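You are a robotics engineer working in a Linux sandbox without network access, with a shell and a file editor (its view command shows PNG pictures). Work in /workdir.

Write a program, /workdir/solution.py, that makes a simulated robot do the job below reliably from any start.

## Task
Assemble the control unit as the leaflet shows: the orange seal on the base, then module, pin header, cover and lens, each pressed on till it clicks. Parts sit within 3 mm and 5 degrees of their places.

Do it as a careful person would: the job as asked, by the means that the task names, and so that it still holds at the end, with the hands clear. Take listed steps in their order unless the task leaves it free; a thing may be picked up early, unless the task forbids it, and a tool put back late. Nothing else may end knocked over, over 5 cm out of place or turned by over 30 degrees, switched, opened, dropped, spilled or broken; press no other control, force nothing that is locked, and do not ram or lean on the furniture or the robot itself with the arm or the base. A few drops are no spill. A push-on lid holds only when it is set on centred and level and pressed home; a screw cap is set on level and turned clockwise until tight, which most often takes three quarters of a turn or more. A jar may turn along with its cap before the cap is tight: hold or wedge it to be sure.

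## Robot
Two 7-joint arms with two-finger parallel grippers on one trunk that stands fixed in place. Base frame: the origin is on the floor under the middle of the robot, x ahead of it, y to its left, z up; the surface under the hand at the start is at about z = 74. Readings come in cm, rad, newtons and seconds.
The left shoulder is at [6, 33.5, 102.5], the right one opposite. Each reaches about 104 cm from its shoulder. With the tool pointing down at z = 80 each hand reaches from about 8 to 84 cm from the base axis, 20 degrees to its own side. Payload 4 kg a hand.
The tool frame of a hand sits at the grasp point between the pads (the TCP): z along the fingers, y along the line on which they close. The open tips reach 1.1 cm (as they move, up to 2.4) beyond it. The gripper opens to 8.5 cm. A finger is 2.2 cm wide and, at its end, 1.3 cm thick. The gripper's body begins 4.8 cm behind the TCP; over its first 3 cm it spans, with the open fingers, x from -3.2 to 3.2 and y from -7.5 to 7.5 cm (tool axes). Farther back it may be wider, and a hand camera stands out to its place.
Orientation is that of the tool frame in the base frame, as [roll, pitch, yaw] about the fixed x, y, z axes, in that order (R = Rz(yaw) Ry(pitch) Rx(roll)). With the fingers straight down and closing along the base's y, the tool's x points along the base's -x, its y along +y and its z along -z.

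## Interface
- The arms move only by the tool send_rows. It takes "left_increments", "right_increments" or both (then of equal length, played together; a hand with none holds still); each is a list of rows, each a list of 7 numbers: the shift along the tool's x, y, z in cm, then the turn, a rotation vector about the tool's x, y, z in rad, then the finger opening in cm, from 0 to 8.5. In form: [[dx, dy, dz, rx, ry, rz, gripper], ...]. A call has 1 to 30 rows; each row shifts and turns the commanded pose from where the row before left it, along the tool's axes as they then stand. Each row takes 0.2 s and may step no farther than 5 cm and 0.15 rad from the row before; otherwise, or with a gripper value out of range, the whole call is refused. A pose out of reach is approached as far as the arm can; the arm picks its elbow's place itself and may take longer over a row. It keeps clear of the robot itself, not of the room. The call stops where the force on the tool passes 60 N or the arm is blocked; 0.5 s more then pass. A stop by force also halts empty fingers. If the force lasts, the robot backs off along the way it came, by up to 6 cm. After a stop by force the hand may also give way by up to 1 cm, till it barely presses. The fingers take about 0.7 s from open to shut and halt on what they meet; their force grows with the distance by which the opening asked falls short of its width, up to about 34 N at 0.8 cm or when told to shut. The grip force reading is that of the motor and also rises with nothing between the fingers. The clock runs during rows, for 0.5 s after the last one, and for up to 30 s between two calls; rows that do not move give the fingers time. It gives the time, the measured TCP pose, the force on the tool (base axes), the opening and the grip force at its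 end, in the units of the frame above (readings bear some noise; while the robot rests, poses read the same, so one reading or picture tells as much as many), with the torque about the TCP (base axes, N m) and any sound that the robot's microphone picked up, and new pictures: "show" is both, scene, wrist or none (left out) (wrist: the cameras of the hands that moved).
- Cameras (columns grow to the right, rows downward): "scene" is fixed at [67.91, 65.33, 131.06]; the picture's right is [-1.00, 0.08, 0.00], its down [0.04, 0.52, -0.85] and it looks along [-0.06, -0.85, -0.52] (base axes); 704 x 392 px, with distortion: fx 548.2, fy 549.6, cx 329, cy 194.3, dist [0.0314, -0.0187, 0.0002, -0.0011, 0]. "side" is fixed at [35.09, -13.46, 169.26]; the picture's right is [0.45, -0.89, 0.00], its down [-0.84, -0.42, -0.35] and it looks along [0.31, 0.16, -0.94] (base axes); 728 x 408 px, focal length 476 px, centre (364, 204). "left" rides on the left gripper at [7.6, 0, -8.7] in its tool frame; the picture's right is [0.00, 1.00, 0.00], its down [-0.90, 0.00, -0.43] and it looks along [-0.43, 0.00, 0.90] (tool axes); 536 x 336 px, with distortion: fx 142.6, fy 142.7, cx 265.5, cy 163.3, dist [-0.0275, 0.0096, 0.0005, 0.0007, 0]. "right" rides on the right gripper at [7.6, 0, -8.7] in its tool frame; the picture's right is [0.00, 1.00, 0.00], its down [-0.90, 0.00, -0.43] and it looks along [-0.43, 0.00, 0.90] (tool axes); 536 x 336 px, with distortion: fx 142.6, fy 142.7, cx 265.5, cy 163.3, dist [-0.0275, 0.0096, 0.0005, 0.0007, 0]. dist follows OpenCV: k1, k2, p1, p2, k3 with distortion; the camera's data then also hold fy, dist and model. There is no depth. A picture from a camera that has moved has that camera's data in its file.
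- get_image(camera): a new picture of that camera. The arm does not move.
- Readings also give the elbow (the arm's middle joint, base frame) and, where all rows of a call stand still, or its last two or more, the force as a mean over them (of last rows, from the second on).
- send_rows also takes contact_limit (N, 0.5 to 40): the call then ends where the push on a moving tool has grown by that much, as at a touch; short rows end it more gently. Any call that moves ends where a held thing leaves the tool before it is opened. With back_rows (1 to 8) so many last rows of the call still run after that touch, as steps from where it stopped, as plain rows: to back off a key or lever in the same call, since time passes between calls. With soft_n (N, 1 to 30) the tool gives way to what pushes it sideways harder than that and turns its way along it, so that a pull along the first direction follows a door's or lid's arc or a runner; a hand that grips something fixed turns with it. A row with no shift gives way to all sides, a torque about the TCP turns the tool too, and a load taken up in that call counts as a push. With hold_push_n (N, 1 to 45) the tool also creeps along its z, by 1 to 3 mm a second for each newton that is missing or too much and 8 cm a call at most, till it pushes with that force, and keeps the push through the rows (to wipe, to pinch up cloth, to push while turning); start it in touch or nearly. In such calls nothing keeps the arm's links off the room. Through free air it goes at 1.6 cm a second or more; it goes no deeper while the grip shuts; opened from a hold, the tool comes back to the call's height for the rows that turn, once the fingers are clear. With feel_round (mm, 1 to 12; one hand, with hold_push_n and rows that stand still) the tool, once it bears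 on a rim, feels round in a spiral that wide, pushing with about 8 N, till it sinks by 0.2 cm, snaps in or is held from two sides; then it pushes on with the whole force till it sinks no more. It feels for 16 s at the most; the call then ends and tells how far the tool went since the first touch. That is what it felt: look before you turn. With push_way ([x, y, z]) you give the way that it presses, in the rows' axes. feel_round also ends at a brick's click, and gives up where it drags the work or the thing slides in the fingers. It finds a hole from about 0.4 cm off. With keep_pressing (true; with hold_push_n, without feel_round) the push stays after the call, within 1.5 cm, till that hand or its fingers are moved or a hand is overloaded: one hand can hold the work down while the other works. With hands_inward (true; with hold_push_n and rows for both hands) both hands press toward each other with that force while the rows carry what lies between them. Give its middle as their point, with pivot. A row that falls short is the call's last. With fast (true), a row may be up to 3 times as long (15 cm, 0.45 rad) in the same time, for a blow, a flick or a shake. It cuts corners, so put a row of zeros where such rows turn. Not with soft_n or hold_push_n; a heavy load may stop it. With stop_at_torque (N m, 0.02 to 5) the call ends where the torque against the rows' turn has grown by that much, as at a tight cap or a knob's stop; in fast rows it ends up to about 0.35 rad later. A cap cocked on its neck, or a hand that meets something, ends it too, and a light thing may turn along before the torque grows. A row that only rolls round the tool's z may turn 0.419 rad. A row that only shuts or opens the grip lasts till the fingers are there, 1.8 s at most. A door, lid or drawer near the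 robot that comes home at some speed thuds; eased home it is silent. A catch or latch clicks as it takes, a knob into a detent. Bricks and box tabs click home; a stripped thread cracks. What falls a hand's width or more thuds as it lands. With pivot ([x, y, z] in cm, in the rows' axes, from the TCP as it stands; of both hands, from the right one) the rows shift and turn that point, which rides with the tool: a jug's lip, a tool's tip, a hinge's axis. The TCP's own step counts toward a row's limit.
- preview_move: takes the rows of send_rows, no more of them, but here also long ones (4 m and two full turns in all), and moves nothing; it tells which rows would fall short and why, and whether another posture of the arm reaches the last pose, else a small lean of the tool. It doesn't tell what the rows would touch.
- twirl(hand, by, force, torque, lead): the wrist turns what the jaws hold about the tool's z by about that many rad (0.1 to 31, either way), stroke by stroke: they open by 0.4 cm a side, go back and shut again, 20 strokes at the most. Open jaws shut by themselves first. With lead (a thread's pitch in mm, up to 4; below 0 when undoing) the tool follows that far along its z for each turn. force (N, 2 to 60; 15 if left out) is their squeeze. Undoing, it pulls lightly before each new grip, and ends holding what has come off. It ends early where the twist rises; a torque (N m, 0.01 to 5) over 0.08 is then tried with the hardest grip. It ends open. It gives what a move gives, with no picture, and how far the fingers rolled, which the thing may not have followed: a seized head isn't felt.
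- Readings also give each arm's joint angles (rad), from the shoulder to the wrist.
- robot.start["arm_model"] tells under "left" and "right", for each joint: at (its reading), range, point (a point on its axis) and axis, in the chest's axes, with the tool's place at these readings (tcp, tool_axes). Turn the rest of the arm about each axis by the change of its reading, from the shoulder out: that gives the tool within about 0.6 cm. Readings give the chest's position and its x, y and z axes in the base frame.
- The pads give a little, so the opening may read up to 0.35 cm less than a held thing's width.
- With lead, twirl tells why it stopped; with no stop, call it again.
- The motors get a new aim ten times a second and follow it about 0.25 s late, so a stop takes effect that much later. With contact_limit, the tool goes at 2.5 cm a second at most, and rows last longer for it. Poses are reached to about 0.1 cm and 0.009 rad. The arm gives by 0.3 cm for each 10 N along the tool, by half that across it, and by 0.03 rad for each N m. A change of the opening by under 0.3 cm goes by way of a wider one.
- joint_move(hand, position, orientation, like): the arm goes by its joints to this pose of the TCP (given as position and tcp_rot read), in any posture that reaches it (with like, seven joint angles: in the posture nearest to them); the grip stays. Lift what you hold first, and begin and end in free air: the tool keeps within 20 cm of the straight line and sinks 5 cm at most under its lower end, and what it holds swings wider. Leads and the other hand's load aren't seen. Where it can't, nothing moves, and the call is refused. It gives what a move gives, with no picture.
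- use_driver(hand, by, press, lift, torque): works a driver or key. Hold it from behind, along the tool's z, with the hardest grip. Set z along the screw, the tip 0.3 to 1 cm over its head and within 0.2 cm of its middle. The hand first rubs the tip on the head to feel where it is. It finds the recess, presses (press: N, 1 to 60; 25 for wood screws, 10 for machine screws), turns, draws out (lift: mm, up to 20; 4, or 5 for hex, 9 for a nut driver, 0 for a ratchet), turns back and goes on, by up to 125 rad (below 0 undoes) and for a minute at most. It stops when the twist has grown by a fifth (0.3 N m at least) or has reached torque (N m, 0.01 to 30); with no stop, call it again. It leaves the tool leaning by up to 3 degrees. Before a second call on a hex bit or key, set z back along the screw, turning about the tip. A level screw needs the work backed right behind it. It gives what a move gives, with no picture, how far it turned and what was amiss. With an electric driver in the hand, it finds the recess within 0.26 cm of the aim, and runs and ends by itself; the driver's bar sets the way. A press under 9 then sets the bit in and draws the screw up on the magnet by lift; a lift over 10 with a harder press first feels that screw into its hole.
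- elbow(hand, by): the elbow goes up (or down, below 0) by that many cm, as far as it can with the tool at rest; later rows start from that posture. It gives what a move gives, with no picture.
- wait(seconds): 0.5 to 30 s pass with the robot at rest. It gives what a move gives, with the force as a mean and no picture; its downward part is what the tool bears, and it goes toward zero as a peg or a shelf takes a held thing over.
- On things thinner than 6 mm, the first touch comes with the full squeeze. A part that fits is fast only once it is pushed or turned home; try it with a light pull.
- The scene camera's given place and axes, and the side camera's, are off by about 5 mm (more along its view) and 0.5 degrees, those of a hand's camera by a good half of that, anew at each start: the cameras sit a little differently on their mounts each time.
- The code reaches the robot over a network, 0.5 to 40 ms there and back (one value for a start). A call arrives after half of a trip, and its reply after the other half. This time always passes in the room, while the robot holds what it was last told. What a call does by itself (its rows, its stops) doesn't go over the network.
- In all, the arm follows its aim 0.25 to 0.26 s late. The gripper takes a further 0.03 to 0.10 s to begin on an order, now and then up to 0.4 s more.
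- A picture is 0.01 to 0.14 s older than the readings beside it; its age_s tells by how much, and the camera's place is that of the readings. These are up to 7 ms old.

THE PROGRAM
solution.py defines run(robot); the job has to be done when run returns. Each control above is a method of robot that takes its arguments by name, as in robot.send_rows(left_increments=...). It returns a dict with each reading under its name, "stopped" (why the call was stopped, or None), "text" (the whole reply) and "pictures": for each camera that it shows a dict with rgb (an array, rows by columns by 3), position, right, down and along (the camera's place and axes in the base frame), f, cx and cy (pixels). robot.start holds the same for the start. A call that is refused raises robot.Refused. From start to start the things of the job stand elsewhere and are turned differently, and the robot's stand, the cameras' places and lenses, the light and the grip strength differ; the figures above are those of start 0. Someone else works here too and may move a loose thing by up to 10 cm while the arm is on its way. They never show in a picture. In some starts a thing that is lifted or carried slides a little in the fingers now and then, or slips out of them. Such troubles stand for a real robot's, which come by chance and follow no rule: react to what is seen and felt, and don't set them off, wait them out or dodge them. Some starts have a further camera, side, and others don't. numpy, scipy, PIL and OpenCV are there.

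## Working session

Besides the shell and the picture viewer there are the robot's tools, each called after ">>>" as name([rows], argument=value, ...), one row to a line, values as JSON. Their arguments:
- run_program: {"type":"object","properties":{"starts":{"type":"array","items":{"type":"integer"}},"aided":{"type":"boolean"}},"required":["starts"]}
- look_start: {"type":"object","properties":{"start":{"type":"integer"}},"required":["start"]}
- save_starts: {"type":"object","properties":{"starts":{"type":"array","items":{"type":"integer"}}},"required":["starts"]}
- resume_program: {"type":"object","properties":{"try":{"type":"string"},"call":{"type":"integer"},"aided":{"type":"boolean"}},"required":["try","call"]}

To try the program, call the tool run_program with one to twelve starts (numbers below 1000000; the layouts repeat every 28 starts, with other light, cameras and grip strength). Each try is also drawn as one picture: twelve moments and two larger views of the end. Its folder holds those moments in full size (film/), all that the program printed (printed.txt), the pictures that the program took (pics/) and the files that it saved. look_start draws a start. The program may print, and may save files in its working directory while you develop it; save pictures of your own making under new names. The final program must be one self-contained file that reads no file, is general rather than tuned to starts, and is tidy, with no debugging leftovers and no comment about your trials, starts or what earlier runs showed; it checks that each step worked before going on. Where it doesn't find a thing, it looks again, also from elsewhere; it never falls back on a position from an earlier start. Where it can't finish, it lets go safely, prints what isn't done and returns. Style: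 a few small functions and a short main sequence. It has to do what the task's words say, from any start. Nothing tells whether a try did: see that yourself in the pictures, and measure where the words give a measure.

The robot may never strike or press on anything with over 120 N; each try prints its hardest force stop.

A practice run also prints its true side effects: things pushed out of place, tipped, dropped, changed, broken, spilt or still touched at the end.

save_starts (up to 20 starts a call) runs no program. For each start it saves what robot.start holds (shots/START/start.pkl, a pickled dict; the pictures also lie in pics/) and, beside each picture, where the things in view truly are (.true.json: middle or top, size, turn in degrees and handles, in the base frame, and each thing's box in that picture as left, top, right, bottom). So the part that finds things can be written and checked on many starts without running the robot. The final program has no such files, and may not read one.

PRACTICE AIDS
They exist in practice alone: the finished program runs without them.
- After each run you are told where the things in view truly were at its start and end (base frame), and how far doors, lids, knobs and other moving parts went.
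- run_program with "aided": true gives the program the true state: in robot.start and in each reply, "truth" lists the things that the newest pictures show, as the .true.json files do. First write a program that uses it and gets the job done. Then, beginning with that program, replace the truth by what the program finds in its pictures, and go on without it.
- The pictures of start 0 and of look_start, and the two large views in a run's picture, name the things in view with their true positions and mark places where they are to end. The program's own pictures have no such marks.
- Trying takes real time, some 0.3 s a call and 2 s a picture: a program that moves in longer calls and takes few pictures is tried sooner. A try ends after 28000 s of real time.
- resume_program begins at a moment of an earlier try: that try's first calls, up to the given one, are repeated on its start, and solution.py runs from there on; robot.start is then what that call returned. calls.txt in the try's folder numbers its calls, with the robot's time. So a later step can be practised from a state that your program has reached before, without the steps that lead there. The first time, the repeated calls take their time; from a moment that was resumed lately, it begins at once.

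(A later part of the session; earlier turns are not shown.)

>>> run_program(starts=[7072,7073,7074,7075,7076,7077,7078,7079,7080,7081,7082,7083])

```text
start 7072: the program ran to its end; ended at 554 s after 372 calls; force stops 0; side effects: none; picture: runs/061_start7072/film.png
truly, at the start (base frame, cm): housing base middle [60.6, -2.6, 74.7], turned -179.0 degrees; frame seal middle [78.2, -7.2, 74.2], turned -34.0 degrees; driver module middle [53.9, 7.5, 74.8], turned 68.0 degrees; pin header middle [77.7, -17.8, 75.8], turned -86.0 degrees; housing cover middle [62.7, -12.8, 75.5], turned 162.0 degrees; signal lens middle [70.8, 0.8, 74.8], turned 112.0 degrees; seal rest middle [61.5, 13.0, 74.5], turned -90.0 degrees; header stand middle [73.5, 14.0, 74.6], turned -90.0 degrees
truly, at the end (base frame, cm): housing base middle [60.4, -2.6, 74.7], turned -179.0 degrees; frame seal middle [60.5, -2.6, 74.7], turned 1.0 degrees; driver module middle [61.6, -2.6, 76.0], turned -179.0 degrees; pin header middle [57.7, -2.6, 76.8], turned 1.0 degrees; housing cover middle [60.4, -2.6, 76.4], turned -179.0 degrees; signal lens middle [61.9, -2.6, 78.2], turned -2.0 degrees
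Trying again: the seal is no longer where it was.
The control unit is assembled.

start 7073: the program ran to its end; ended at 708 s after 474 calls; force stops 0; side effects: none; picture: runs/061_start7073/film.png
truly, at the start (base frame, cm): housing base middle [59.2, -11.7, 74.7], turned 46.0 degrees; frame seal middle [61.4, 35.3, 74.2], turned 44.0 degrees; driver module middle [74.7, 2.6, 74.8], turned -130.0 degrees; pin header middle [75.4, 19.0, 75.8], turned 118.0 degrees; housing cover middle [59.3, 2.1, 75.5], turned -69.0 degrees; signal lens middle [44.4, 2.0, 74.8], turned 62.0 degrees; seal rest middle [56.5, 23.0, 74.5], turned -90.0 degrees; lens stand middle [69.5, -14.0, 74.6], turned -90.0 degrees; header stand middle [68.5, 24.0, 74.6], turned -90.0 degrees
truly, at the end (base frame, cm): housing base middle [59.1, -11.6, 74.7], turned 46.0 degrees; frame seal middle [59.1, -11.5, 74.7], turned 46.0 degrees; driver module middle [58.3, -12.4, 76.0], turned 45.0 degrees; pin header middle [61.0, -9.6, 76.8], turned 46.0 degrees; housing cover middle [59.1, -11.6, 76.4], turned 46.0 degrees; signal lens middle [58.1, -12.6, 78.2], turned 94.0 degrees; seal rest middle [56.5, 23.0, 74.5], turned -90.0 degrees; brass stem middle [68.5, -85.5, 77.3], turned -90.0 degrees; header stand middle [68.5, 24.0, 74.6], turned -90.0 degrees
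Trying again: the header has slipped out of the fingers.
The control unit is assembled.

start 7074: the program ran to its end; ended at 940 s after 618 calls; force stops 0; side effects: none; picture: runs/061_start7074/film.png
truly, at the start (base frame, cm): housing base middle [70.1, 2.5, 74.7], turned 1.0 degrees; frame seal middle [54.5, 6.8, 74.2], turned 84.0 degrees; driver module middle [61.5, 35.4, 74.8], turned 70.0 degrees; pin header middle [54.7, 38.2, 75.8], turned 0.0 degrees; housing cover middle [57.1, -6.8, 75.5], turned 142.0 degrees; signal lens middle [66.5, -19.9, 74.8], turned 163.0 degrees; seal rest middle [61.5, 23.0, 74.5], turned -90.0 degrees; lens stand middle [74.5, -14.0, 74.6], turned -90.0 degrees
truly, at the end (base frame, cm): housing base middle [70.3, 1.9, 74.7], turned 1.0 degrees; frame seal middle [70.2, 1.8, 74.7], turned -179.0 degrees; driver module middle [69.1, 1.9, 76.0], turned 1.0 degrees; pin header middle [73.0, 2.0, 76.8], turned 1.0 degrees; housing cover middle [70.3, 1.9, 76.4], turned 1.0 degrees; signal lens middle [68.8, 1.9, 78.2], turned -151.0 degrees; seal rest middle [61.5, 23.0, 74.5], turned -90.0 degrees
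Trying again: the lens has slipped out of the fingers.
Trying again: the lens has slipped out of the fingers.
Trying again: the lens has slipped out of the fingers.
The control unit is assembled.

start 7075: the program ran to its end; ended at 1078 s after 671 calls; force stops 0; side effects: none; picture: runs/061_start7075/film.png
truly, at the start (base frame, cm): housing base middle [66.2, 0.8, 74.7], turned 90.0 degrees; frame seal middle [61.0, 27.6, 75.0], turned -107.0 degrees; driver module middle [72.8, 25.1, 75.7], turned -105.0 degrees; pin header middle [72.1, 4.8, 75.8], turned -172.0 degrees; housing cover middle [55.0, 12.1, 75.5], turned -81.0 degrees; signal lens middle [75.4, 1.5, 74.8], turned -115.0 degrees; seal rest middle [61.5, 23.0, 74.5], turned -90.0 degrees; header stand middle [73.4, 24.0, 74.6], turned -87.0 degrees; lens stand middle [74.5, -14.0, 74.6], turned -90.0 degrees
truly, at the end (base frame, cm): housing base middle [64.3, -5.6, 74.7], turned 28.0 degrees; frame seal middle [64.3, -5.6, 74.7], turned -152.0 degrees; driver module middle [63.2, -6.1, 76.0], turned 28.0 degrees; pin header middle [66.7, -4.3, 76.8], turned -152.0 degrees; housing cover middle [64.3, -5.6, 76.4], turned 29.0 degrees; signal lens middle [63.0, -6.3, 78.2], turned 49.0 degrees; seal rest middle [61.5, 23.0, 74.5], turned -90.0 degrees
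Trying again: the seal has slipped out of the fingers.
Trying again: the base is not to be seen.
Trying again: the base is not to be seen.
The control unit is assembled.

start 7076: the program ran to its end; ended at 595 s after 400 calls; force stops 0; side effects: none; picture: runs/061_start7076/film.png
truly, at the start (base frame, cm): housing base middle [61.6, -2.6, 74.7], turned 168.0 degrees; frame seal middle [48.6, -4.7, 74.2], turned -104.0 degrees; driver module middle [76.8, -7.1, 74.8], turned -76.0 degrees; pin header middle [54.7, 5.9, 75.8], turned 141.0 degrees; housing cover middle [60.7, -15.0, 75.5], turned -39.0 degrees; signal lens middle [58.9, -29.0, 74.8], turned -116.0 degrees; seal rest middle [56.5, 13.0, 74.5], turned -90.0 degrees; header stand middle [68.5, 14.0, 74.6], turned -90.0 degrees; lens stand middle [69.5, -24.0, 74.6], turned -90.0 degrees
truly, at the end (base frame, cm): housing base middle [61.8, -2.4, 74.7], turned 168.0 degrees; frame seal middle [61.8, -2.5, 74.7], turned -12.0 degrees; driver module middle [63.0, -2.7, 76.0], turned 169.0 degrees; pin header middle [59.2, -1.8, 76.8], turned 168.0 degrees; housing cover middle [61.8, -2.4, 76.4], turned 168.0 degrees; signal lens middle [63.3, -2.7, 78.2], turned 49.0 degrees
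Trying again: the cover has slipped out of the fingers.
The control unit is assembled.

start 7077: the program ran to its end; ended at 541 s after 340 calls; force stops 0; side effects: none; picture: runs/061_start7077/film.png
truly, at the start (base frame, cm): housing base middle [53.3, -9.3, 74.7], turned -107.0 degrees; frame seal middle [58.8, 5.5, 74.2], turned 145.0 degrees; driver module middle [78.4, -4.0, 74.8], turned -114.0 degrees; pin header middle [67.8, 30.3, 75.8], turned -161.0 degrees; housing cover middle [66.3, -15.6, 75.5], turned -100.0 degrees; signal lens middle [70.0, 2.2, 74.8], turned 82.0 degrees; seal rest middle [61.5, 18.0, 74.5], turned -90.0 degrees; header stand middle [73.5, 19.0, 74.6], turned -90.0 degrees; lens stand middle [74.5, -19.0, 74.6], turned -90.0 degrees
truly, at the end (base frame, cm): housing base middle [53.0, -9.2, 74.7], turned -107.0 degrees; frame seal middle [53.0, -9.2, 74.7], turned 73.0 degrees; driver module middle [53.3, -8.0, 76.0], turned -107.0 degrees; pin header middle [52.2, -11.7, 76.8], turned 74.0 degrees; housing cover middle [53.0, -9.2, 76.4], turned -107.0 degrees; signal lens middle [53.4, -7.7, 78.2], turned -24.0 degrees
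The control unit is assembled.

start 7078: the program ran to its end; ended at 567 s after 378 calls; force stops 0; side effects: none; picture: runs/061_start7078/film.png
truly, at the start (base frame, cm): housing base middle [63.5, 1.8, 74.7], turned 176.0 degrees; frame seal middle [62.5, 21.0, 74.7], turned 117.0 degrees; driver module middle [73.3, -11.5, 74.8], turned -74.0 degrees; pin header middle [78.6, 32.3, 75.8], turned 179.0 degrees; housing cover middle [67.4, -22.1, 75.5], turned 162.0 degrees; signal lens middle [68.4, -4.5, 74.8], turned 42.0 degrees; seal rest middle [64.3, 14.2, 74.5], turned -71.0 degrees; header stand middle [78.5, 14.0, 74.6], turned -90.0 degrees; lens stand middle [79.5, -24.0, 74.6], turned -90.0 degrees
truly, at the end (base frame, cm): housing base middle [63.5, 1.5, 74.7], turned 176.0 degrees; frame seal middle [63.5, 1.5, 74.7], turned 175.0 degrees; driver module middle [64.7, 1.4, 76.0], turned 176.0 degrees; pin header middle [60.8, 1.7, 76.8], turned -4.0 degrees; housing cover middle [63.5, 1.5, 76.4], turned 175.0 degrees; signal lens middle [65.0, 1.4, 78.2], turned -147.0 degrees
Trying again: the header has slipped out of the fingers.
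The control unit is assembled.

start 7079: the program ran to its end; ended at 660 s after 419 calls; force stops 0; side effects: none; picture: runs/061_start7079/film.png
truly, at the start (base frame, cm): housing base middle [66.9, -15.5, 74.7], turned 80.0 degrees; frame seal middle [77.8, 36.2, 74.2], turned -172.0 degrees; driver module middle [58.5, 11.4, 74.8], turned -178.0 degrees; pin header middle [82.8, -0.2, 75.8], turned -152.0 degrees; housing cover middle [61.7, 2.6, 75.5], turned 32.0 degrees; signal lens middle [75.4, -22.5, 74.8], turned 12.0 degrees; seal rest middle [66.5, 23.0, 74.5], turned -90.0 degrees; header stand middle [78.5, 24.0, 74.6], turned -90.0 degrees; lens stand middle [79.5, -14.0, 74.6], turned -90.0 degrees
truly, at the end (base frame, cm): housing base middle [66.6, -15.6, 74.7], turned 80.0 degrees; frame seal middle [66.6, -15.6, 74.7], turned 80.0 degrees; driver module middle [66.4, -16.8, 76.0], turned 80.0 degrees; pin header middle [67.1, -13.0, 76.8], turned -100.0 degrees; housing cover middle [66.6, -15.6, 76.4], turned 80.0 degrees; signal lens middle [66.3, -17.1, 78.2], turned -42.0 degrees; seal rest middle [66.5, 23.0, 74.5], turned -90.0 degrees
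The control unit is assembled.

start 7080: the program ran to its end; ended at 551 s after 357 calls; force stops 0; side effects: none; picture: runs/061_start7080/film.png
truly, at the start (base frame, cm): housing base middle [61.6, -21.9, 74.7], turned -86.0 degrees; frame seal middle [54.2, 2.2, 74.2], turned -43.0 degrees; driver module middle [47.7, 23.7, 75.2], turned 134.0 degrees; pin header middle [66.1, 15.9, 76.4], turned -87.0 degrees; housing cover middle [67.8, -0.9, 75.5], turned 33.0 degrees; signal lens middle [64.2, -10.6, 74.8], turned -60.0 degrees; seal rest middle [52.4, 25.3, 74.5], turned -121.0 degrees; header stand middle [68.3, 14.8, 74.6], turned -121.0 degrees; lens stand middle [69.5, -14.0, 74.6], turned -90.0 degrees
truly, at the end (base frame, cm): housing base middle [61.9, -21.9, 74.7], turned -86.0 degrees; frame seal middle [61.8, -21.8, 74.7], turned 94.0 degrees; driver module middle [61.8, -20.7, 76.0], turned -85.0 degrees; pin header middle [62.1, -24.6, 76.8], turned -86.0 degrees; housing cover middle [61.9, -21.9, 76.4], turned -86.0 degrees; signal lens middle [61.8, -20.4, 78.2], turned -147.0 degrees; seal rest middle [52.4, 25.3, 74.5], turned -121.0 degrees
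The control unit is assembled.

start 7081: the program ran to its end; ended at 620 s after 393 calls; force stops 0; side effects: none; picture: runs/061_start7081/film.png
truly, at the start (base frame, cm): housing base middle [56.1, -8.8, 74.7], turned -84.0 degrees; frame seal middle [65.9, 11.5, 74.2], turned 87.0 degrees; driver module middle [62.6, 35.5, 74.8], turned -158.0 degrees; pin header middle [58.3, 5.7, 75.8], turned -64.0 degrees; housing cover middle [63.8, -23.5, 75.5], turned 96.0 degrees; signal lens middle [74.6, 8.4, 74.8], turned -176.0 degrees; seal rest middle [61.5, 23.0, 74.5], turned -90.0 degrees; header stand middle [73.5, 24.0, 74.6], turned -90.0 degrees; lens stand middle [74.5, -14.0, 74.6], turned -90.0 degrees
truly, at the end (base frame, cm): housing base middle [55.6, -9.3, 74.7], turned -84.0 degrees; frame seal middle [55.6, -9.3, 74.7], turned -84.0 degrees; driver module middle [55.4, -8.1, 76.0], turned -84.0 degrees; pin header middle [55.8, -12.0, 76.8], turned 97.0 degrees; housing cover middle [55.6, -9.3, 76.4], turned -83.0 degrees; signal lens middle [55.4, -7.8, 78.2], turned -5.0 degrees; seal rest middle [61.5, 23.0, 74.5], turned -90.0 degrees
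Trying again: the seal has slipped out of the fingers.
The control unit is assembled.

start 7082: the program ran to its end; ended at 766 s after 506 calls; force stops 0; side effects: none; picture: runs/061_start7082/film.png
truly, at the start (base frame, cm): housing base middle [73.5, -13.8, 74.7], turned 33.0 degrees; frame seal middle [65.8, 31.2, 74.2], turned 139.0 degrees; driver module middle [56.3, 1.4, 74.8], turned -131.0 degrees; pin header middle [82.0, 5.7, 75.8], turned 143.0 degrees; housing cover middle [64.0, -32.7, 75.5], turned -94.0 degrees; signal lens middle [75.9, -5.0, 74.8], turned -84.0 degrees; seal rest middle [61.5, 13.0, 74.5], turned -90.0 degrees; lens stand middle [74.5, -24.0, 74.6], turned -90.0 degrees; header stand middle [73.5, 14.0, 74.6], turned -90.0 degrees
truly, at the end (base frame, cm): housing base middle [73.8, -13.6, 74.7], turned 32.0 degrees; frame seal middle [73.8, -13.7, 74.7], turned -148.0 degrees; driver module middle [72.7, -14.3, 76.0], turned 33.0 degrees; pin header middle [76.0, -12.2, 76.8], turned 32.0 degrees; housing cover middle [73.8, -13.6, 76.4], turned 32.0 degrees; signal lens middle [72.5, -14.4, 78.2], turned -154.0 degrees
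Trying again: the seal has slipped out of the fingers.
Trying again: the module has slipped out of the fingers.
The control unit is assembled.

start 7083: the program ran to its end; ended at 499 s after 328 calls; force stops 0; side effects: none; picture: runs/061_start7083/film.png
truly, at the start (base frame, cm): housing base middle [47.0, -24.6, 74.7], turned 177.0 degrees; frame seal middle [48.0, 12.0, 75.0], turned 77.0 degrees; driver module middle [71.0, 22.4, 74.8], turned 53.0 degrees; pin header middle [60.6, -15.7, 75.8], turned 46.0 degrees; housing cover middle [44.8, -11.9, 75.5], turned 147.0 degrees; signal lens middle [66.6, -2.5, 74.8], turned 168.0 degrees; seal rest middle [51.5, 13.0, 74.5], turned -90.0 degrees; header stand middle [63.5, 14.0, 74.6], turned -90.0 degrees; lens stand middle [64.5, -24.0, 74.6], turned -90.0 degrees
truly, at the end (base frame, cm): housing base middle [47.6, -25.0, 74.7], turned 176.0 degrees; frame seal middle [47.6, -24.9, 74.7], turned -4.0 degrees; driver module middle [48.8, -25.1, 76.0], turned 176.0 degrees; pin header middle [44.9, -24.8, 76.8], turned -4.0 degrees; housing cover middle [47.6, -25.0, 76.4], turned 176.0 degrees; signal lens middle [49.1, -25.1, 78.2], turned 86.0 degrees; lens stand middle [64.5, -24.0, 74.6], turned -90.0 degrees
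The control unit is assembled.
```

View /workdir/runs/061_start7075/film.png

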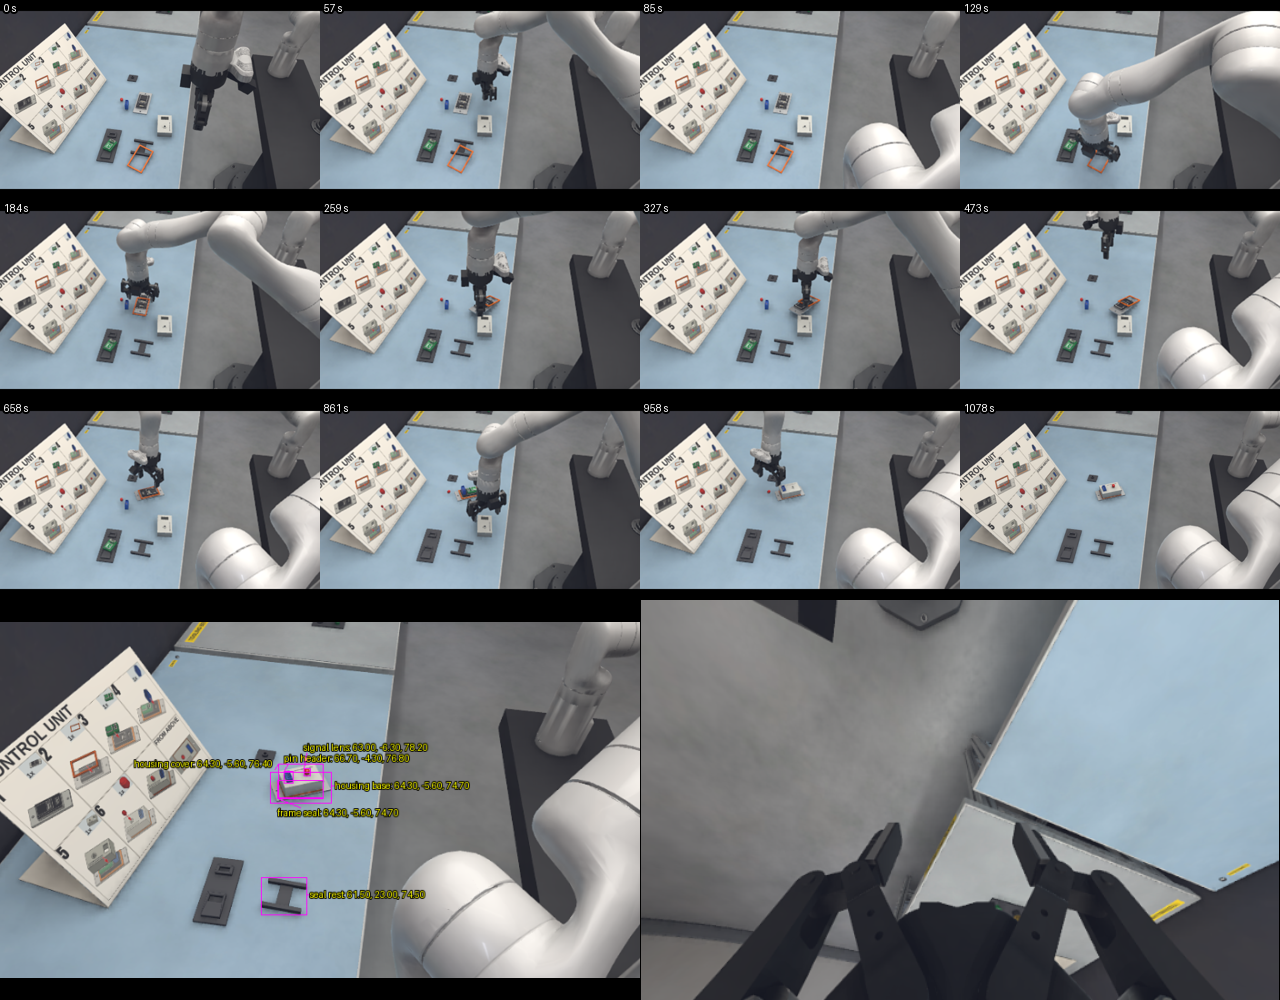

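```bash
cd /workdir && sed -n 672,930p solution.py
```

```text
CLOSE = np.mgrid[-.6:.61:.1, -.6:.61:.1, -.6:.61:.2].reshape(3, -1).T


class Bench:
    """The hands, and what they have found out about the bench and the things on it."""

    def __init__(self, robot):
        self.hands = [Hand(robot, side) for side in ("left", "right")]
        self.viewers = self.hands                       # those whose cameras can be used
        self.height = BENCH_HEIGHT
        self.overview = []                              # the views of the last survey
        self.room = np.zeros(GRID.shape[:2])            # from each cell to the next thing or edge
        self.beyond = np.zeros(GRID.shape[:2])          # how far each cell lies outside the bench, or inside (< 0)
        self.points = {}                                # where each thing was last seen or let go
        self.base, self.base_views = None, []
        self.fitted = []
        self.begun = 0                                  # how many parts have had their turn
        self.unheard = 0                                # clicks that are missing though the parts sit flush
        self.caution = 1                                # grows while the fingers meet things or miss the part

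    @property
    def clicks(self):
        return sum(hand.clicks for hand in self.hands) + self.unheard

    @property
    def pending(self):
        """The parts that have had their turn but are not known to be home."""
        return PARTS[len(self.fitted):self.begun]

    def nearest(self, point):
        return self.hands[int(point[1] < 0)]

    def viewer(self, point):
        return self.nearest(point) if self.nearest(point) in self.viewers else self.viewers[0]

    def seat(self, part):
        return self.base @ pose(part.seat)

    def overhang(self, points):
        """How far each point reaches into the space of the leaflet, which leans back from its foot."""
        depth = self.beyond[cells(points)] * (points[..., 0] > 65)
        return excess(depth, .45 * excess(points[..., 2], self.height))

    def unit(self, *more):
        """The model of the base with the parts that are on it."""
        parts = [*self.fitted, *more]
        hidden = "module" if any(part.name == "cover" for part in parts) else None
        return BASE + [face for part in parts if part.name != hidden for face in shifted(part.model, part.seat)]


def travel(bench, hand, goal):
    """Go to a pose, or as near as keeps the hand and its load above all things and clear of the leaflet."""
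    outline = hand_outline(hand.opening, hand.opening)
    if hand.task:
        load = apply(np.linalg.inv(hand.task.hold), corners(hand.task.part.model))
        outline = np.r_[outline, load, load + SLIDE * UP]

    def clearing(tools):
        points = apply(tools, outline)
        lift = excess(bench.height + CLEAR, points[..., 2].min())
        return pose((-bench.overhang(points + lift * UP).max(), 0, lift))

    goal = clearing(goal) @ goal
    for attempt in range(4):
        if not hand.task and (attempt == 2 or attempt == 0 and hand.flipped):
            hand.unwind(bench.height + 20)
        start = raised(hand.tool, clearing(hand.tool)[2, 3])
        detour = clearing(hand.path(start, goal))
        waypoints = [start, detour @ start, detour @ goal, goal] if np.abs(detour[:3, 3]).max() > .3 else [start, goal]
        if hand.move(*waypoints, step=2.5 if hand.task else STEP) or attempt and distance(hand.tool, goal) < 3:
            return
    raise Setback(f"the {hand.side} hand does not get to {goal[:3, 3].round()}")


def call_up(bench, hand):
    """Park the other hand."""
    for other in bench.hands:
        if other is not hand and distance(other.tool, other.home) > 3:
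            travel(bench, other, other.home)


def look(bench, hand, tool):
    call_up(bench, hand)
    travel(bench, hand, tool)
    return hand_view(hand)


def exposure(hand):
    """How bright the bench is in a picture from the hand's camera."""
    hand_view(hand)
    return np.max(COLOURS[BENCH] / hand.balance)


def try_cameras(bench):
    """Leave out a camera whose pictures are washed out; the other hand then looks for both."""
    levels = [exposure(hand) for hand in bench.hands]
    bench.viewers = [hand for hand, level in zip(bench.hands, levels) if level <= max(WASHED_OUT, min(levels))]


def survey(bench):
    """Look the whole bench over; a hand that does so alone leans over to the far side as well."""
    bench.overview = [look(bench, hand, tool_pose((x, y * hand.sign, bench.height + 20), heading * hand.sign))
                      for hand in bench.viewers for x, y, heading in SURVEY]
    if len(bench.viewers) == 1:
        hand = bench.viewers[0]
        bench.overview += look_round(bench, hand, np.array([62, -20 * hand.sign, bench.height]), back=15)
    bare = top_view(bench.overview, bench.height).evidence[BENCH] > 0
    outside = beyond_bench(bare)
    bench.room, bench.beyond = distance_to(~bare), distance_to(~outside) - distance_to(outside)


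def free_spots(bench, radius):
    """Points on the bench with that much room round them, nearest to the middle first."""
    points = GRID[bench.room > min(radius, bench.room.max() - .5)] + bench.height * UP
    for taken in bench.points.values():
        gaps = np.linalg.norm(points - taken, axis=1)
        points = points[gaps >= min(radius + 4, gaps.max())]
    return points[np.argsort(np.linalg.norm(points[:, :2] - MIDDLE, axis=1))]


def feel_height(bench):
    """Touch the bench with closed fingers where it is bare."""
    for _ in range(3):
        point = free_spots(bench, 6)[0]
        hand = bench.viewer(point)
        touch = hand.facing(point, 2, fingertip(0) * UP)
        view = look(bench, hand, touch)
        if np.nanmean(view.sample(view.classes == BENCH, GRID[:17, :17] - GRID[8, 8] + point)) > .97:
            break
        survey(bench)
    hand.set_grip(0)
    if hand.move(raised(touch, 1.2), step=1, contact_limit=TOUCH):
        hand.move(raised(touch, -1.2), step=.1, contact_limit=TOUCH)
    height = apply(hand.tool, hand_outline(0, 0))[:, 2].min()
    if abs(height - bench.height) < 1:
        bench.height = height
    travel(bench, hand, hand.tool)
    hand.set_grip(WIDE)


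def spot(bench, model, views, wrong):
    """The point on the bench at which views from afar seem to show a model, other than the wrong ones."""
    top = top_view(views, bench.height + .65 * corners(model)[:, 2].max())
    top.evidence[:, bench.beyond > 0] = -1
    points = GRID[(bench.beyond < 0) & (np.abs(GRID[..., 1]) < 50)]
    for point in wrong:
        points = points[np.linalg.norm(points[:, :2] - point[:2], axis=1) > 2.5]
    places = resting(model, GRID[100, 200] + bench.height * UP, (0, 0, 0))
    return middle_of(model, search(model, [top], places, points - GRID[100, 200])[0])


def lay(bench, part, place):
    """A fitted place made to rest on the bench, where it nearly does."""
    for turn in part.turns:
        up = (place @ np.linalg.inv(pose(turn=turn)))[:3, 2]
        if up[2] > np.cos(.04):
            place = turned(part.model, place, np.cross(up, UP))
    gap = apply(place, corners(part.model))[:, 2].min() - bench.height
    return raised(place, -gap) if gap < .2 else place


def as_usual(part, model, views, point):
    """Beliefs about a part that lies near a point in one of its usual ways."""
    flat = part is HOUSING
    shifts, beliefs = NEARBY[NEARBY[:, 2] == 0] if flat else NEARBY, []
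    for turn in part.turns:
        upright = turn == part.turns[0]
        headings = np.radians(np.arange(0, 360 / (part.symmetry if upright else 1), 15))
        places = search(model, views, resting(model, point, turn, headings), shifts)
        places = places[:3 if upright else 1] + ([turned(model, places[0], np.pi * UP)] if len(headings) > 12 else [])
        tilt = part.tilt if upright else .1
        beliefs += [Belief(model, place, (2, 2, .005 if flat else 1, tilt, tilt, .3)) for place in places]
    return beliefs


def as_fallen(part, views, point):
    """Beliefs about a part that may lean on something in any way."""
    model, places = part.model, []
    for tilt in np.arange(.4, part.tumble, .45):
        count = 1 + int(12 * np.sin(tilt) / part.symmetry)
        for way in np.linspace(0, 2 * np.pi / part.symmetry, count, endpoint=False):
            turn = tilt * np.array([np.cos(way), np.sin(way), 0])
            places += resting(model, point, turn, np.radians(np.arange(0, 360, 24)))
    places = search(model, views, places, NEARBY[NEARBY[:, 2] < 2])[:8]
    for step in (.2, .1, .1):
        nudges = step * np.r_[np.zeros((1, 3)), np.eye(3), -np.eye(3)]
        places = [search(model, views, [turned(model, place, nudge) for nudge in nudges], CLOSE)[0] for place in places]
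    return [Belief(model, place, (2, 2, 1, .3, .3, .3)) for place in places]


def measure(bench, part, models, views, point, calibrate):
    """The place of a part that close views show near a point, and the share of each view that it explains."""
    point = np.r_[point[:2], bench.height]
    beliefs = [belief for model in models for belief in as_usual(part, model, views, point)]
    place, shares = best_fit(beliefs, views, calibrate)
    if part is not HOUSING and np.median(shares) < 2.2 * ENOUGH:
        return best_fit([Belief(part.model, place, beliefs[0].doubt), *as_fallen(part, views, point)], views)
    return place, shares


def look_round(bench, hand, point, attempt=0, back=6.5):
    """Close views of a point from three sides, which change a little with each attempt."""
    rolls = np.array([-1.3, .55, 2.4])[::1 if hand.roll(hand.tool) < MID_ROLL else -1] + .2 * (attempt % 3)
    return [look(bench, hand, hand.facing(point, roll, back * UP)) for roll in rolls]


def glance(bench, hand, point, attempt):
    """A view of a point from a loaded hand, turned so that the load hangs over the bare bench and far from its edge."""
    wanted = hand.roll(hand.task.goal @ hand.task.hold)
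    rolls = np.r_[wanted, -1.8:3:.3]
    tools = np.array([hand.facing(point, roll, np.array([7, 0, 9])) for roll in rolls])
    below = cells(tools[:, :3, 3])
    cost = np.abs(rolls - wanted) + excess(bench.beyond[below], -9) + .3 * excess(4, bench.room[below])
    return [look(bench, hand, tools[np.argsort(cost)[3 * attempt]])]


def locate(bench, part, models, hand=None, calibrate=False):
    """Find a thing and measure its place from close by. Gives the place and the views."""
    holding, wrong = hand and hand.task, []
    point = bench.points.get(part.name)
    if point is None:
        point = spot(bench, models[0], bench.overview, wrong)
    for attempt in range(3 if holding else 9):
        viewer = hand or bench.viewer(point)
        views = (glance if holding else look_round)(bench, viewer, point, attempt)
        if calibrate:
            viewer.mount = np.eye(4)
        place, shares = measure(bench, part, models, views, point, calibrate)
        if (shares.min() - .15 if calibrate else np.median(shares)) > ENOUGH:
            bench.points[part.name] = middle_of(part.model, place)
            return lay(bench, part, place), views
        if attempt % 3 == 1 and not holding:
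            survey(bench)
        elif attempt:
            wrong = wrong[-1:] + [point]
        point = spot(bench, models[0], views if attempt == 0 or holding else bench.overview, wrong)
    raise (Setback if holding else Lost)(f"the {part.name} is not to be seen")


def locate_unit(bench, hand=None, maybe=(), calibrate=False):
    """Measure the base's place; some more parts may be on it by now."""
    models = [bench.unit(*maybe[:count]) for count in range(len(maybe) + 1)]
    bench.base, views = locate(bench, HOUSING, models, hand, calibrate)
    bench.base_views = views if len(views) > 1 else bench.base_views


# ---------------------------------------------------------------- choosing a grasp

LEANS = np.radians([0, 6, -6, 12, -12, 18, -18, 25, -25, 33, -33, 42, -42, 52, -52, 62, -62, 70, -70])
TALLEST = np.array([0, 3.1, 1.35, 2, 3.1, 4.7, 3])     # what each colour can reach above the bench
PLAY = 1.1                  # how much wider than the part the fingers come down
DETOUR = 2.5                # the cost of setting a part down on the way
HOPELESS = 20               # the cost from which a plan is not tried


@dataclass
class Plan:
    part: Part
    hand: Hand
```

```bash
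cd /workdir && sed -n 928,1347p solution.py
```

```text
class Plan:
    part: Part
    hand: Hand
    grip: Grip
    place: np.ndarray       # where the part lies
    pick: np.ndarray        # the tool in the part's frame as it takes hold
    hold: np.ndarray        # the same once the part is in the fingers
    goal: np.ndarray        # where the part is to go
    direct: bool            # onto the unit, or else to a better place on the bench
    taken: bool = False     # whether the fingers got hold of the part


def lowest_tip(grip, lean, along):
    """How low the middle of a leant fingertip's edge may go, at a point along the grip's faces."""
    def rise(half):
        corner = 1.1 * abs(np.sin(lean))
        return min(corner, (half + along * np.sign(lean)) * abs(np.tan(lean))) if half < 1 else corner

    return max(height + rise(half) for half, height in grip.floors or ((1.1, grip.heights[0] + .06),))


def holds(grip, direct):
    """Tool poses in the part's frame, with a cost for each; those for the direct way leave room at the seat."""
    face = np.meshgrid(np.linspace(-.5, .5, 45) * grip.length, 0, np.linspace(*grip.heights, 12))
    face = np.stack(face, -1).reshape(-1, 3)
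    reach = max(grip.length / 2 - 1.2, .6)
    lifts = (0, .3, .7) if direct else (-.5, -.25, 0, .3, .7)
    found = []
    for lean, along, lift in itertools.product(LEANS, np.linspace(-reach, reach, 7), lifts):
        pad = tool_pose((along, 0, lowest_tip(grip, lean, along) + lift), 0, (0, lean, 0))
        x, _, z = apply(np.linalg.inv(pad), face).T
        touching = face[(np.abs(x) < 1.05) & (z < 0) & (z > -3.7)]
        if len(touching):
            tool = grip.frame @ pad @ pose((0, 0, -fingertip(grip.width)))
            offset = abs(touching[:, 0].mean()) + .2 * abs(along) + np.hypot(*grip.frame[:2, 3])
            found += [(tool @ pose(turn=flip * UP), len(touching), offset, abs(lean)) for flip in (0, np.pi)]
    tools, area, offset, lean = map(np.array, zip(*found))
    cost = 4 * (1 - area / area.max()) ** 2 + .25 * offset + lean * (.7 + .5 * lean)
    return tools[cost < 4], cost[cost < 4]


def unit_height(bench, points):
    """How high the unit stands at each point, NaN beside it."""
    local = apply(np.linalg.inv(bench.base), points)[..., :2]
    heights = np.full(local.shape[:-1], np.nan)
    over = (np.abs(local) < corners(BASE).max(axis=0)[:2]).all(axis=-1)
    near, tops = local[over], 0
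    for _, _, top, (contour, *_) in bench.unit():
        if np.ptp(contour[:, 2]) == 0:
            within = (near >= contour.min(axis=0)[:2]) & (near <= contour.max(axis=0)[:2])
            tops = np.maximum(tops, top * within.all(axis=-1))
    heights[over] = tops
    return heights


def hindrance(bench, points, views):
    """How deep each set of points lies in things; views show where low places are free."""
    height = points[..., 2] - bench.height
    low = height < CLEAR - .7
    ceiling = np.full(low.sum(), CLEAR - .7)
    for view in views:
        ceiling = np.fmin(ceiling, view.sample(TALLEST[view.classes], points[low]))
    unit = unit_height(bench, points[low])
    depth = 20 * excess(-height, 0) + 2 * bench.overhang(points)
    depth[low] += np.minimum(excess(np.where(np.isnan(unit), ceiling, unit), height[low]), .5)
    return depth.sum(axis=-1)


def pose_costs(bench, hand, grip, tools, views):
    """The cost of having the hand at these poses, and of rising from them."""
    cost = np.maximum(hand.strain(tools), hand.strain(raised(tools, CLEAR)))
    possible = np.isfinite(cost)
    points = apply(tools[possible], hand_outline(grip.width, grip.width + PLAY))
    cost[possible] += bench.caution * hindrance(bench, points, views)
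    return cost


def best_picks(bench, hand, part, grip, tools, place, views, sways, tried):
    """For each hold, the easiest tool pose that leads to it, and its cost. Poses like those tried before cost more."""
    turns = np.array([pose(turn=(sway, 0, 0)) for sway in sways])
    picks = (part.alike(np.eye(4))[:, None, None] @ tools @ turns[:, None]).reshape(-1, *tools.shape)
    cost = pose_costs(bench, hand, grip, place @ picks, views)
    cost += np.tile(np.abs(np.sin(sways)) * (26 if np.ptp(grip.heights) < .8 else 6), part.symmetry)[:, None]
    for plan in tried:
        likeness = excess(1, np.abs(place @ picks - plan.place @ plan.pick).max(axis=(-1, -2)) / 3)
        cost += likeness * (.3 if plan.taken else max(bench.caution - 1, 1))
    return picks[cost.argmin(axis=0), np.arange(len(tools))], cost.min(axis=0)


def plans(bench, part, place, views, goals, direct, tried):
    """(cost, plan) for the best ways to bring a part to one of the goals, which are (pose, cost)."""
    sways, sights = ((0,), bench.base_views) if direct else ((0, .09, -.09, .18, -.18), bench.overview)
    found = []
    for hand, grip in itertools.product(bench.hands, [grip for grip in part.grips if grip.floors or not direct]):
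        tools, holding = holds(grip, direct)
        if place[2, 2] < .2 and not direct:
            tools, holding = np.r_[tools, grip.overturn @ tools], np.r_[holding, holding]
        picks, taking = best_picks(bench, hand, part, grip, tools, place, views, sways, tried)
        good = np.flatnonzero(holding + taking < bench.caution * HOPELESS / 2)
        giving = np.array([pose_costs(bench, hand, grip, goal @ tools[good], sights) + cost for goal, cost in goals])
        ranking = sorted(zip((holding + taking)[good] + giving.min(axis=0), good, giving.argmin(axis=0)))
        found += [(total, Plan(part, hand, grip, place, picks[i], tools[i], goals[goal][0], direct))
                  for total, i, goal in ranking[:8] if total < bench.caution * HOPELESS]
    return found


def rests(bench, part):
    """Poses on the free bench for a part, with a cost that is least when it stands as it would on the unit."""
    point = free_spots(bench, np.abs(corners(part.model)[:, :2]).max() + 2.5)[0]
    angles = np.arange(-6, 6) * np.pi / 6
    headings = np.arctan2(bench.base[1, 0], bench.base[0, 0]) + angles
    return [(place, DETOUR + 2 * np.linalg.norm(turn) + .2 * abs(angle))
            for turn in part.turns for place, angle in zip(resting(part.model, point, turn, headings), angles)]


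def choose(bench, part, place, views, tried):
    """The best plan that an arm can follow, if any. What may be upside down unseen is first laid on its side."""
    taken = [plan for plan in tried if plan.taken]
    relayed = bool(taken) and not taken[-1].direct
    stood_up = not taken or relayed and taken[-1].goal[2, 2] > .8
    doubtful = part.two_faced and place[2, 2] > .8 and not stood_up
    seats = [(seat, 0) for seat in part.alike(bench.seat(part))]
    options = [] if doubtful else plans(bench, part, place, views, seats, True, tried)
    if min((cost for cost, _ in options), default=np.inf) > DETOUR + 1 + 5 * relayed:
        survey(bench)
        goals = [(rest, cost) for rest, cost in rests(bench, part) if not doubtful or rest[2, 2] < .5]
        options += plans(bench, part, place, views, goals, False, tried)
    for cost, plan in sorted(options, key=lambda option: option[0]):
        pick, put = place @ plan.pick, plan.goal @ plan.hold
        call_up(bench, plan.hand)
        if plan.hand.reaches(raised(pick, CLEAR), pick, raised(pick, CLEAR), raised(put, CLEAR), put):
            return plan
    return None


def shoves(bench, hand, part, place, views):
    """(cost, tool, way) for closed fingers behind a part, which is to be pushed that way over the free bench."""
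    middle, fingers = middle_of(part.model, place), hand_outline(0, 0)
    for angle, roll in itertools.product(np.arange(16) * np.pi / 8, (-1, 0, 1, 2)):
        way = np.array([np.cos(angle), np.sin(angle), 0])
        extent = (apply(place, corners(part.model)) - middle) @ way
        tool = hand.facing(middle + (extent.min() - 2) * way, roll, fingertip(0) * UP)
        tool = raised(tool, bench.height + .15 - apply(tool, fingers)[:, 2].min())
        ahead = middle + (extent.max() + np.arange(1, 5)[:, None]) * way
        cost = excess(2, bench.room[cells(ahead)]).sum() + .3 * np.linalg.norm(ahead[-1, :2] - MIDDLE)
        yield cost + hand.strain(tool) + hindrance(bench, apply(tool, fingers), views), tool, way


# ---------------------------------------------------------------- assembling

BACK = pose((0, 0, -2.5))   # the last stretch of the way to a part runs along the fingers
FIRM = 9                    # newtons that press a part home
SQUEEZE = .55               # how much less than a part's width the fingers are asked for
FLUSH = .2                  # how far from its seat a part that is home may seem to be
PROUD = .6                  # the same for one that stands in it but has yet to click
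ATTEMPTS = 32               # for all parts together
STUCK = 9                   # the caution from which a part is shoved elsewhere rather than tried again


def reach_down(hand, grasp, opening):
    """Bring the open fingers round a part; if they meet something, draw them back and give False."""
    hand.set_grip(opening)
    for goal, step in ((grasp @ BACK, .6), (grasp @ pose((0, 0, -.6)), .3), (grasp, .15)):
        if not hand.move(goal, step=step, contact_limit=TOUCH) and distance(hand.tool, goal) > .2:
            hand.move(hand.tool @ BACK, step=.6)
            return False
        hand.settle(goal)
    return True


def look_again(bench, plan, views):
    """The place of a part, once the hand that is to take it has seen it from just above."""
    hand, part = plan.hand, plan.part
    if views[0].hand is not hand:
        views = look_round(bench, hand, middle_of(part.model, plan.place))
    views = [*views, look(bench, hand, plan.place @ plan.pick @ BACK)]
    place, shares = best_fit([Belief(part.model, plan.place, (.2, .2, .2, .03, .03, .05))], views)
    if shares[-1] < ENOUGH / 2:
        raise Setback(f"the {part.name} is no longer where it was")
    return lay(bench, part, place)


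def take(bench, plan, views):
    """Close the fingers on a part. For a hand that cannot look, the base is measured beforehand."""
    hand, part = plan.hand, plan.part
    if hand in bench.viewers:
        grasp = look_again(bench, plan, views) @ plan.pick
    else:
        grasp = plan.place @ plan.pick
        with suppress(Lost):
            locate_unit(bench)
        call_up(bench, hand)
        travel(bench, hand, grasp @ BACK)
    if not any(reach_down(hand, grasp, plan.grip.width + play) for play in (PLAY, PLAY / 2)):
        bench.caution += 2
        raise Setback(f"something is in the way to the {part.name}")
    hand.set_grip(plan.grip.width - SQUEEZE)
    if abs(hand.opening - plan.grip.width) > .3:
        bench.caution += 1
        raise Setback(f"the fingers missed the {part.name}")
    plan.hold = plan.hold @ pose(between(grasp, hand.tool)[0] * (1, 0, 1))
    hand.task, plan.taken, bench.caution = plan, True, 1
    hand.move(raised(hand.tool, 1.5), step=.5)


def push(hand, goal, force):
    """Go down to a pose, and beyond, till there is a click or the push is that firm. Gives the height that is left."""
    hand.stay(2)
    idle, clicks = hand.force[2], hand.clicks
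    for level in np.arange(hand.tool[2, 3] - goal[2, 3] - .29, -1, -.29):
        missing = force - (hand.force[2] - idle)
        if missing < 2 or hand.clicks != clicks:
            break
        if not hand.move(raised(goal, level), step=.1, contact_limit=min(missing, force)):
            break
    return hand.tool[2, 3] - goal[2, 3]


def circle_down(hand, goal):
    """Come down in a narrowing spiral, so that the seal slips over the collar of the base."""
    turns = np.linspace(0, 1, 28)
    offsets = np.c_[.42 * (1 - turns) * np.cos(21 * turns), .42 * (1 - turns) * np.sin(21 * turns), .8 - .45 * turns]
    hand.move(raised(goal, .8), step=.2, contact_limit=TOUCH)
    hand.move(*[pose(offset) @ goal for offset in offsets], contact_limit=2 * FIRM)


def sink(hand, part, goal, near):
    """Push a part down to a pose. True if it clicks or gets that near; if not, it is lifted clear again."""
    clicks, hover = hand.clicks, part.entry + .8
    hand.move(raised(goal, hover), step=.6, contact_limit=TOUCH)
    hand.settle(raised(goal, hover))
    if not part.clicks:
        circle_down(hand, goal)
    left = push(hand, goal, FIRM if part.clicks else TOUCH)
    if hand.clicks > clicks or hand.clicks == clicks and abs(left) < near:
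        return True
    hand.move(raised(hand.tool, hover), step=.5)
    if hand.clicks < clicks:
        raise Setback("a part has come loose")
    return False


def tries(part):
    """For each try, how near to its seat a part must get, and the offsets at which it is pushed down."""
    first, *later = [(near, [(0, 0)]) for near in ((.25, .45, .7) if part.clicks else (.7, .7, .7))]
    feeling_round = (.25, [(0, 0), *disc(0, .27)[::2]])
    return [first, feeling_round, *later] if part.plugs else [first, *later]


def insert(bench, hand):
    """Press the part in the hand onto its seat, till it clicks or at least stands in it.

    Once the seal is low it is not lifted again: the base is just as wide and could come along between the fingers.
    """
    plan, part = hand.task, hand.task.part
    for near, offsets in tries(part):
        if hand in bench.viewers:
            locate_unit(bench, hand)
        plan.goal = min(part.alike(bench.seat(part)), key=lambda seat: np.linalg.norm(between(seat, plan.goal)[1]))
        goal = plan.goal @ plan.hold
        travel(bench, hand, goal)
        if any(sink(hand, part, pose((*offset, 0)) @ goal, near) for offset in offsets):
            return
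    raise Setback(f"the {part.name} does not go home")


def set_down(bench, hand):
    """Stand the part in the hand on the bench."""
    goal = hand.task.goal @ hand.task.hold
    travel(bench, hand, goal)
    if hand.move(raised(goal, 1), step=.6, contact_limit=TOUCH):
        push(hand, goal, 3)


def let_go(bench, hand):
    """Open the fingers a little, draw them out and rise."""
    if hand.task:
        bench.points[hand.task.part.name] = middle_of(hand.task.part.model, hand.tool @ np.linalg.inv(hand.task.hold))
    hand.task = None
    if hand.grip < WIDE:
        if hand.grip < hand.opening - .3:
            hand.set_grip(hand.opening + PLAY)
        hand.move(hand.tool @ BACK, step=.6)
        travel(bench, hand, hand.tool)
        hand.set_grip(WIDE)


def put_away(bench, hand):
    """Free a hand after a setback, setting down what it still holds."""
    if hand.holding:
        plan = hand.task
        plan.goal, _ = min(rests(bench, plan.part), key=lambda rest: rest[1] + pose_costs(
            bench, hand, plan.grip, (rest[0] @ plan.hold)[None], bench.overview)[0])
        with suppress(Setback):
            set_down(bench, hand)
    with suppress(Setback):
        let_go(bench, hand)


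def shove(bench, part, place, views):
    """Push a part a little way with closed fingers, to where it may be easier to take."""
    survey(bench)
    hand, bench.caution = bench.nearest(place[:3, 3]), 1
    cost, tool, way = min(shoves(bench, hand, part, place, views), key=lambda option: option[0])
    if not np.isfinite(cost):
        raise Lost(f"the {part.name} is out of reach")
    call_up(bench, hand)
    travel(bench, hand, tool)
    hand.set_grip(0)
    hand.move(raised(tool, 1), step=.6, contact_limit=TOUCH)
    if not hand.move(tool, step=.2, contact_limit=TOUCH):
        hand.move(raised(hand.tool, .3))
    hand.move(pose(4 * way) @ hand.tool, step=.4, contact_limit=TOUCH)
    hand.move(pose(-way) @ hand.tool, step=.4, contact_limit=TOUCH)
    let_go(bench, hand)


def misfit(bench, part):
    """How far the part is seen to be from its seat; a turn counts by what it makes at the unit's edge."""
    locate_unit(bench, maybe=bench.pending)
    seat, tilt = bench.seat(part), part.tilt / 3
    place, shares = best_fit([Belief(part.model, seat, (.3, .3, .3, tilt, tilt, .1))], bench.base_views)
    shift, turn = np.linalg.norm(between(seat, place), axis=1)
    return max(shift, 2.9 * turn) if np.median(shares) > ENOUGH else np.inf


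def press(bench, part):
    """Press with closed fingers on a part that stands in its seat. Gives how far it is felt to be from home."""
    top = apply(bench.seat(part), corners(part.model)[:, 2].max() * UP[None])[0]
    hand = bench.nearest(top)
    tool = hand.facing(top, 1.5, fingertip(0) * UP)
    call_up(bench, hand)
    travel(bench, hand, raised(tool, 3))
    hand.set_grip(0)
    hand.move(raised(tool, 1), step=.6, contact_limit=TOUCH)
    hand.settle(raised(tool, 1))
    left = push(hand, tool, FIRM + 4)
    hand.move(raised(tool, 3), step=.6)
    hand.set_grip(WIDE)
    return abs(left)


def clicked(bench, parts):
    """Whether as many clicks stand as these parts should give."""
    return bench.clicks >= sum(part.clicks for part in parts)


def is_home(bench, part):
    """Whether a part is heard, seen or felt to be home. While a click is missing, those that lie open are pressed."""
    parts, gaps = [*bench.fitted, part], []
    if part.clicks and clicked(bench, parts):
        return True
    if misfit(bench, part) > (PROUD if part.clicks else FLUSH):
        return False
    for i, other in reversed(list(enumerate(parts))):
        if not clicked(bench, parts) and all(abs(later.seat[0] - other.seat[0]) > 2 for later in parts[i + 1:]):
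            gaps.append(press(bench, other))
    if not clicked(bench, parts) and max(gaps) < FLUSH:
        print(f"No click was heard, but the {part.name} is in its seat and feels flush.")
        bench.unheard += 1
    return clicked(bench, parts)


def take_stock(bench):
    """Go back to a part that has come loose, and then on over all that are home."""
    while not clicked(bench, bench.fitted):
        bench.fitted.pop()
    with suppress(Setback, Lost):
        while bench.pending and is_home(bench, bench.pending[0]):
            bench.fitted.append(bench.pending[0])


def bring(bench, part, tried):
    """Take a part and press it onto the unit, or set it down where it can be taken better."""
    place, views = locate(bench, part, [part.model])
    plan = bench.caution < STUCK and choose(bench, part, place, views, [plan for plan in tried if plan.part is part])
    if not plan:
        shove(bench, part, place, views)
        raise Setback(f"the {part.name} could not be taken as it lay")
    tried.append(plan)
    take(bench, plan, views)
    (insert if plan.direct else set_down)(bench, plan.hand)
    let_go(bench, plan.hand)


def assemble(bench):
    """Fit the parts in their order."""
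    tried = []
    for _ in range(ATTEMPTS):
        bench.begun = max(bench.begun, len(bench.fitted) + 1)
        try:
            bring(bench, bench.pending[0], tried)
        except Setback as setback:
            print(f"Trying again: {setback}.")
            for hand in bench.hands:
                put_away(bench, hand)
        take_stock(bench)
        if len(bench.fitted) == len(PARTS):
            return


def run(robot):
    bench = Bench(robot)
    try:
        try_cameras(bench)
        for hand in bench.hands:
            travel(bench, hand, hand.home)
        survey(bench)
        feel_height(bench)
        for hand in bench.viewers:
            locate_unit(bench, hand, calibrate=True)
        assemble(bench)
    except (Setback, Lost, robot.Refused) as trouble:
        print(f"Stopping: {trouble}.")
    for hand in bench.hands:
        put_away(bench, hand)
        with suppress(Setback):
            travel(bench, hand, hand.home)
    missing = [part.name for part in PARTS[len(bench.fitted):]]
    print(f"Not fitted: {', '.join(missing)}." if missing else "The control unit is assembled.")
```

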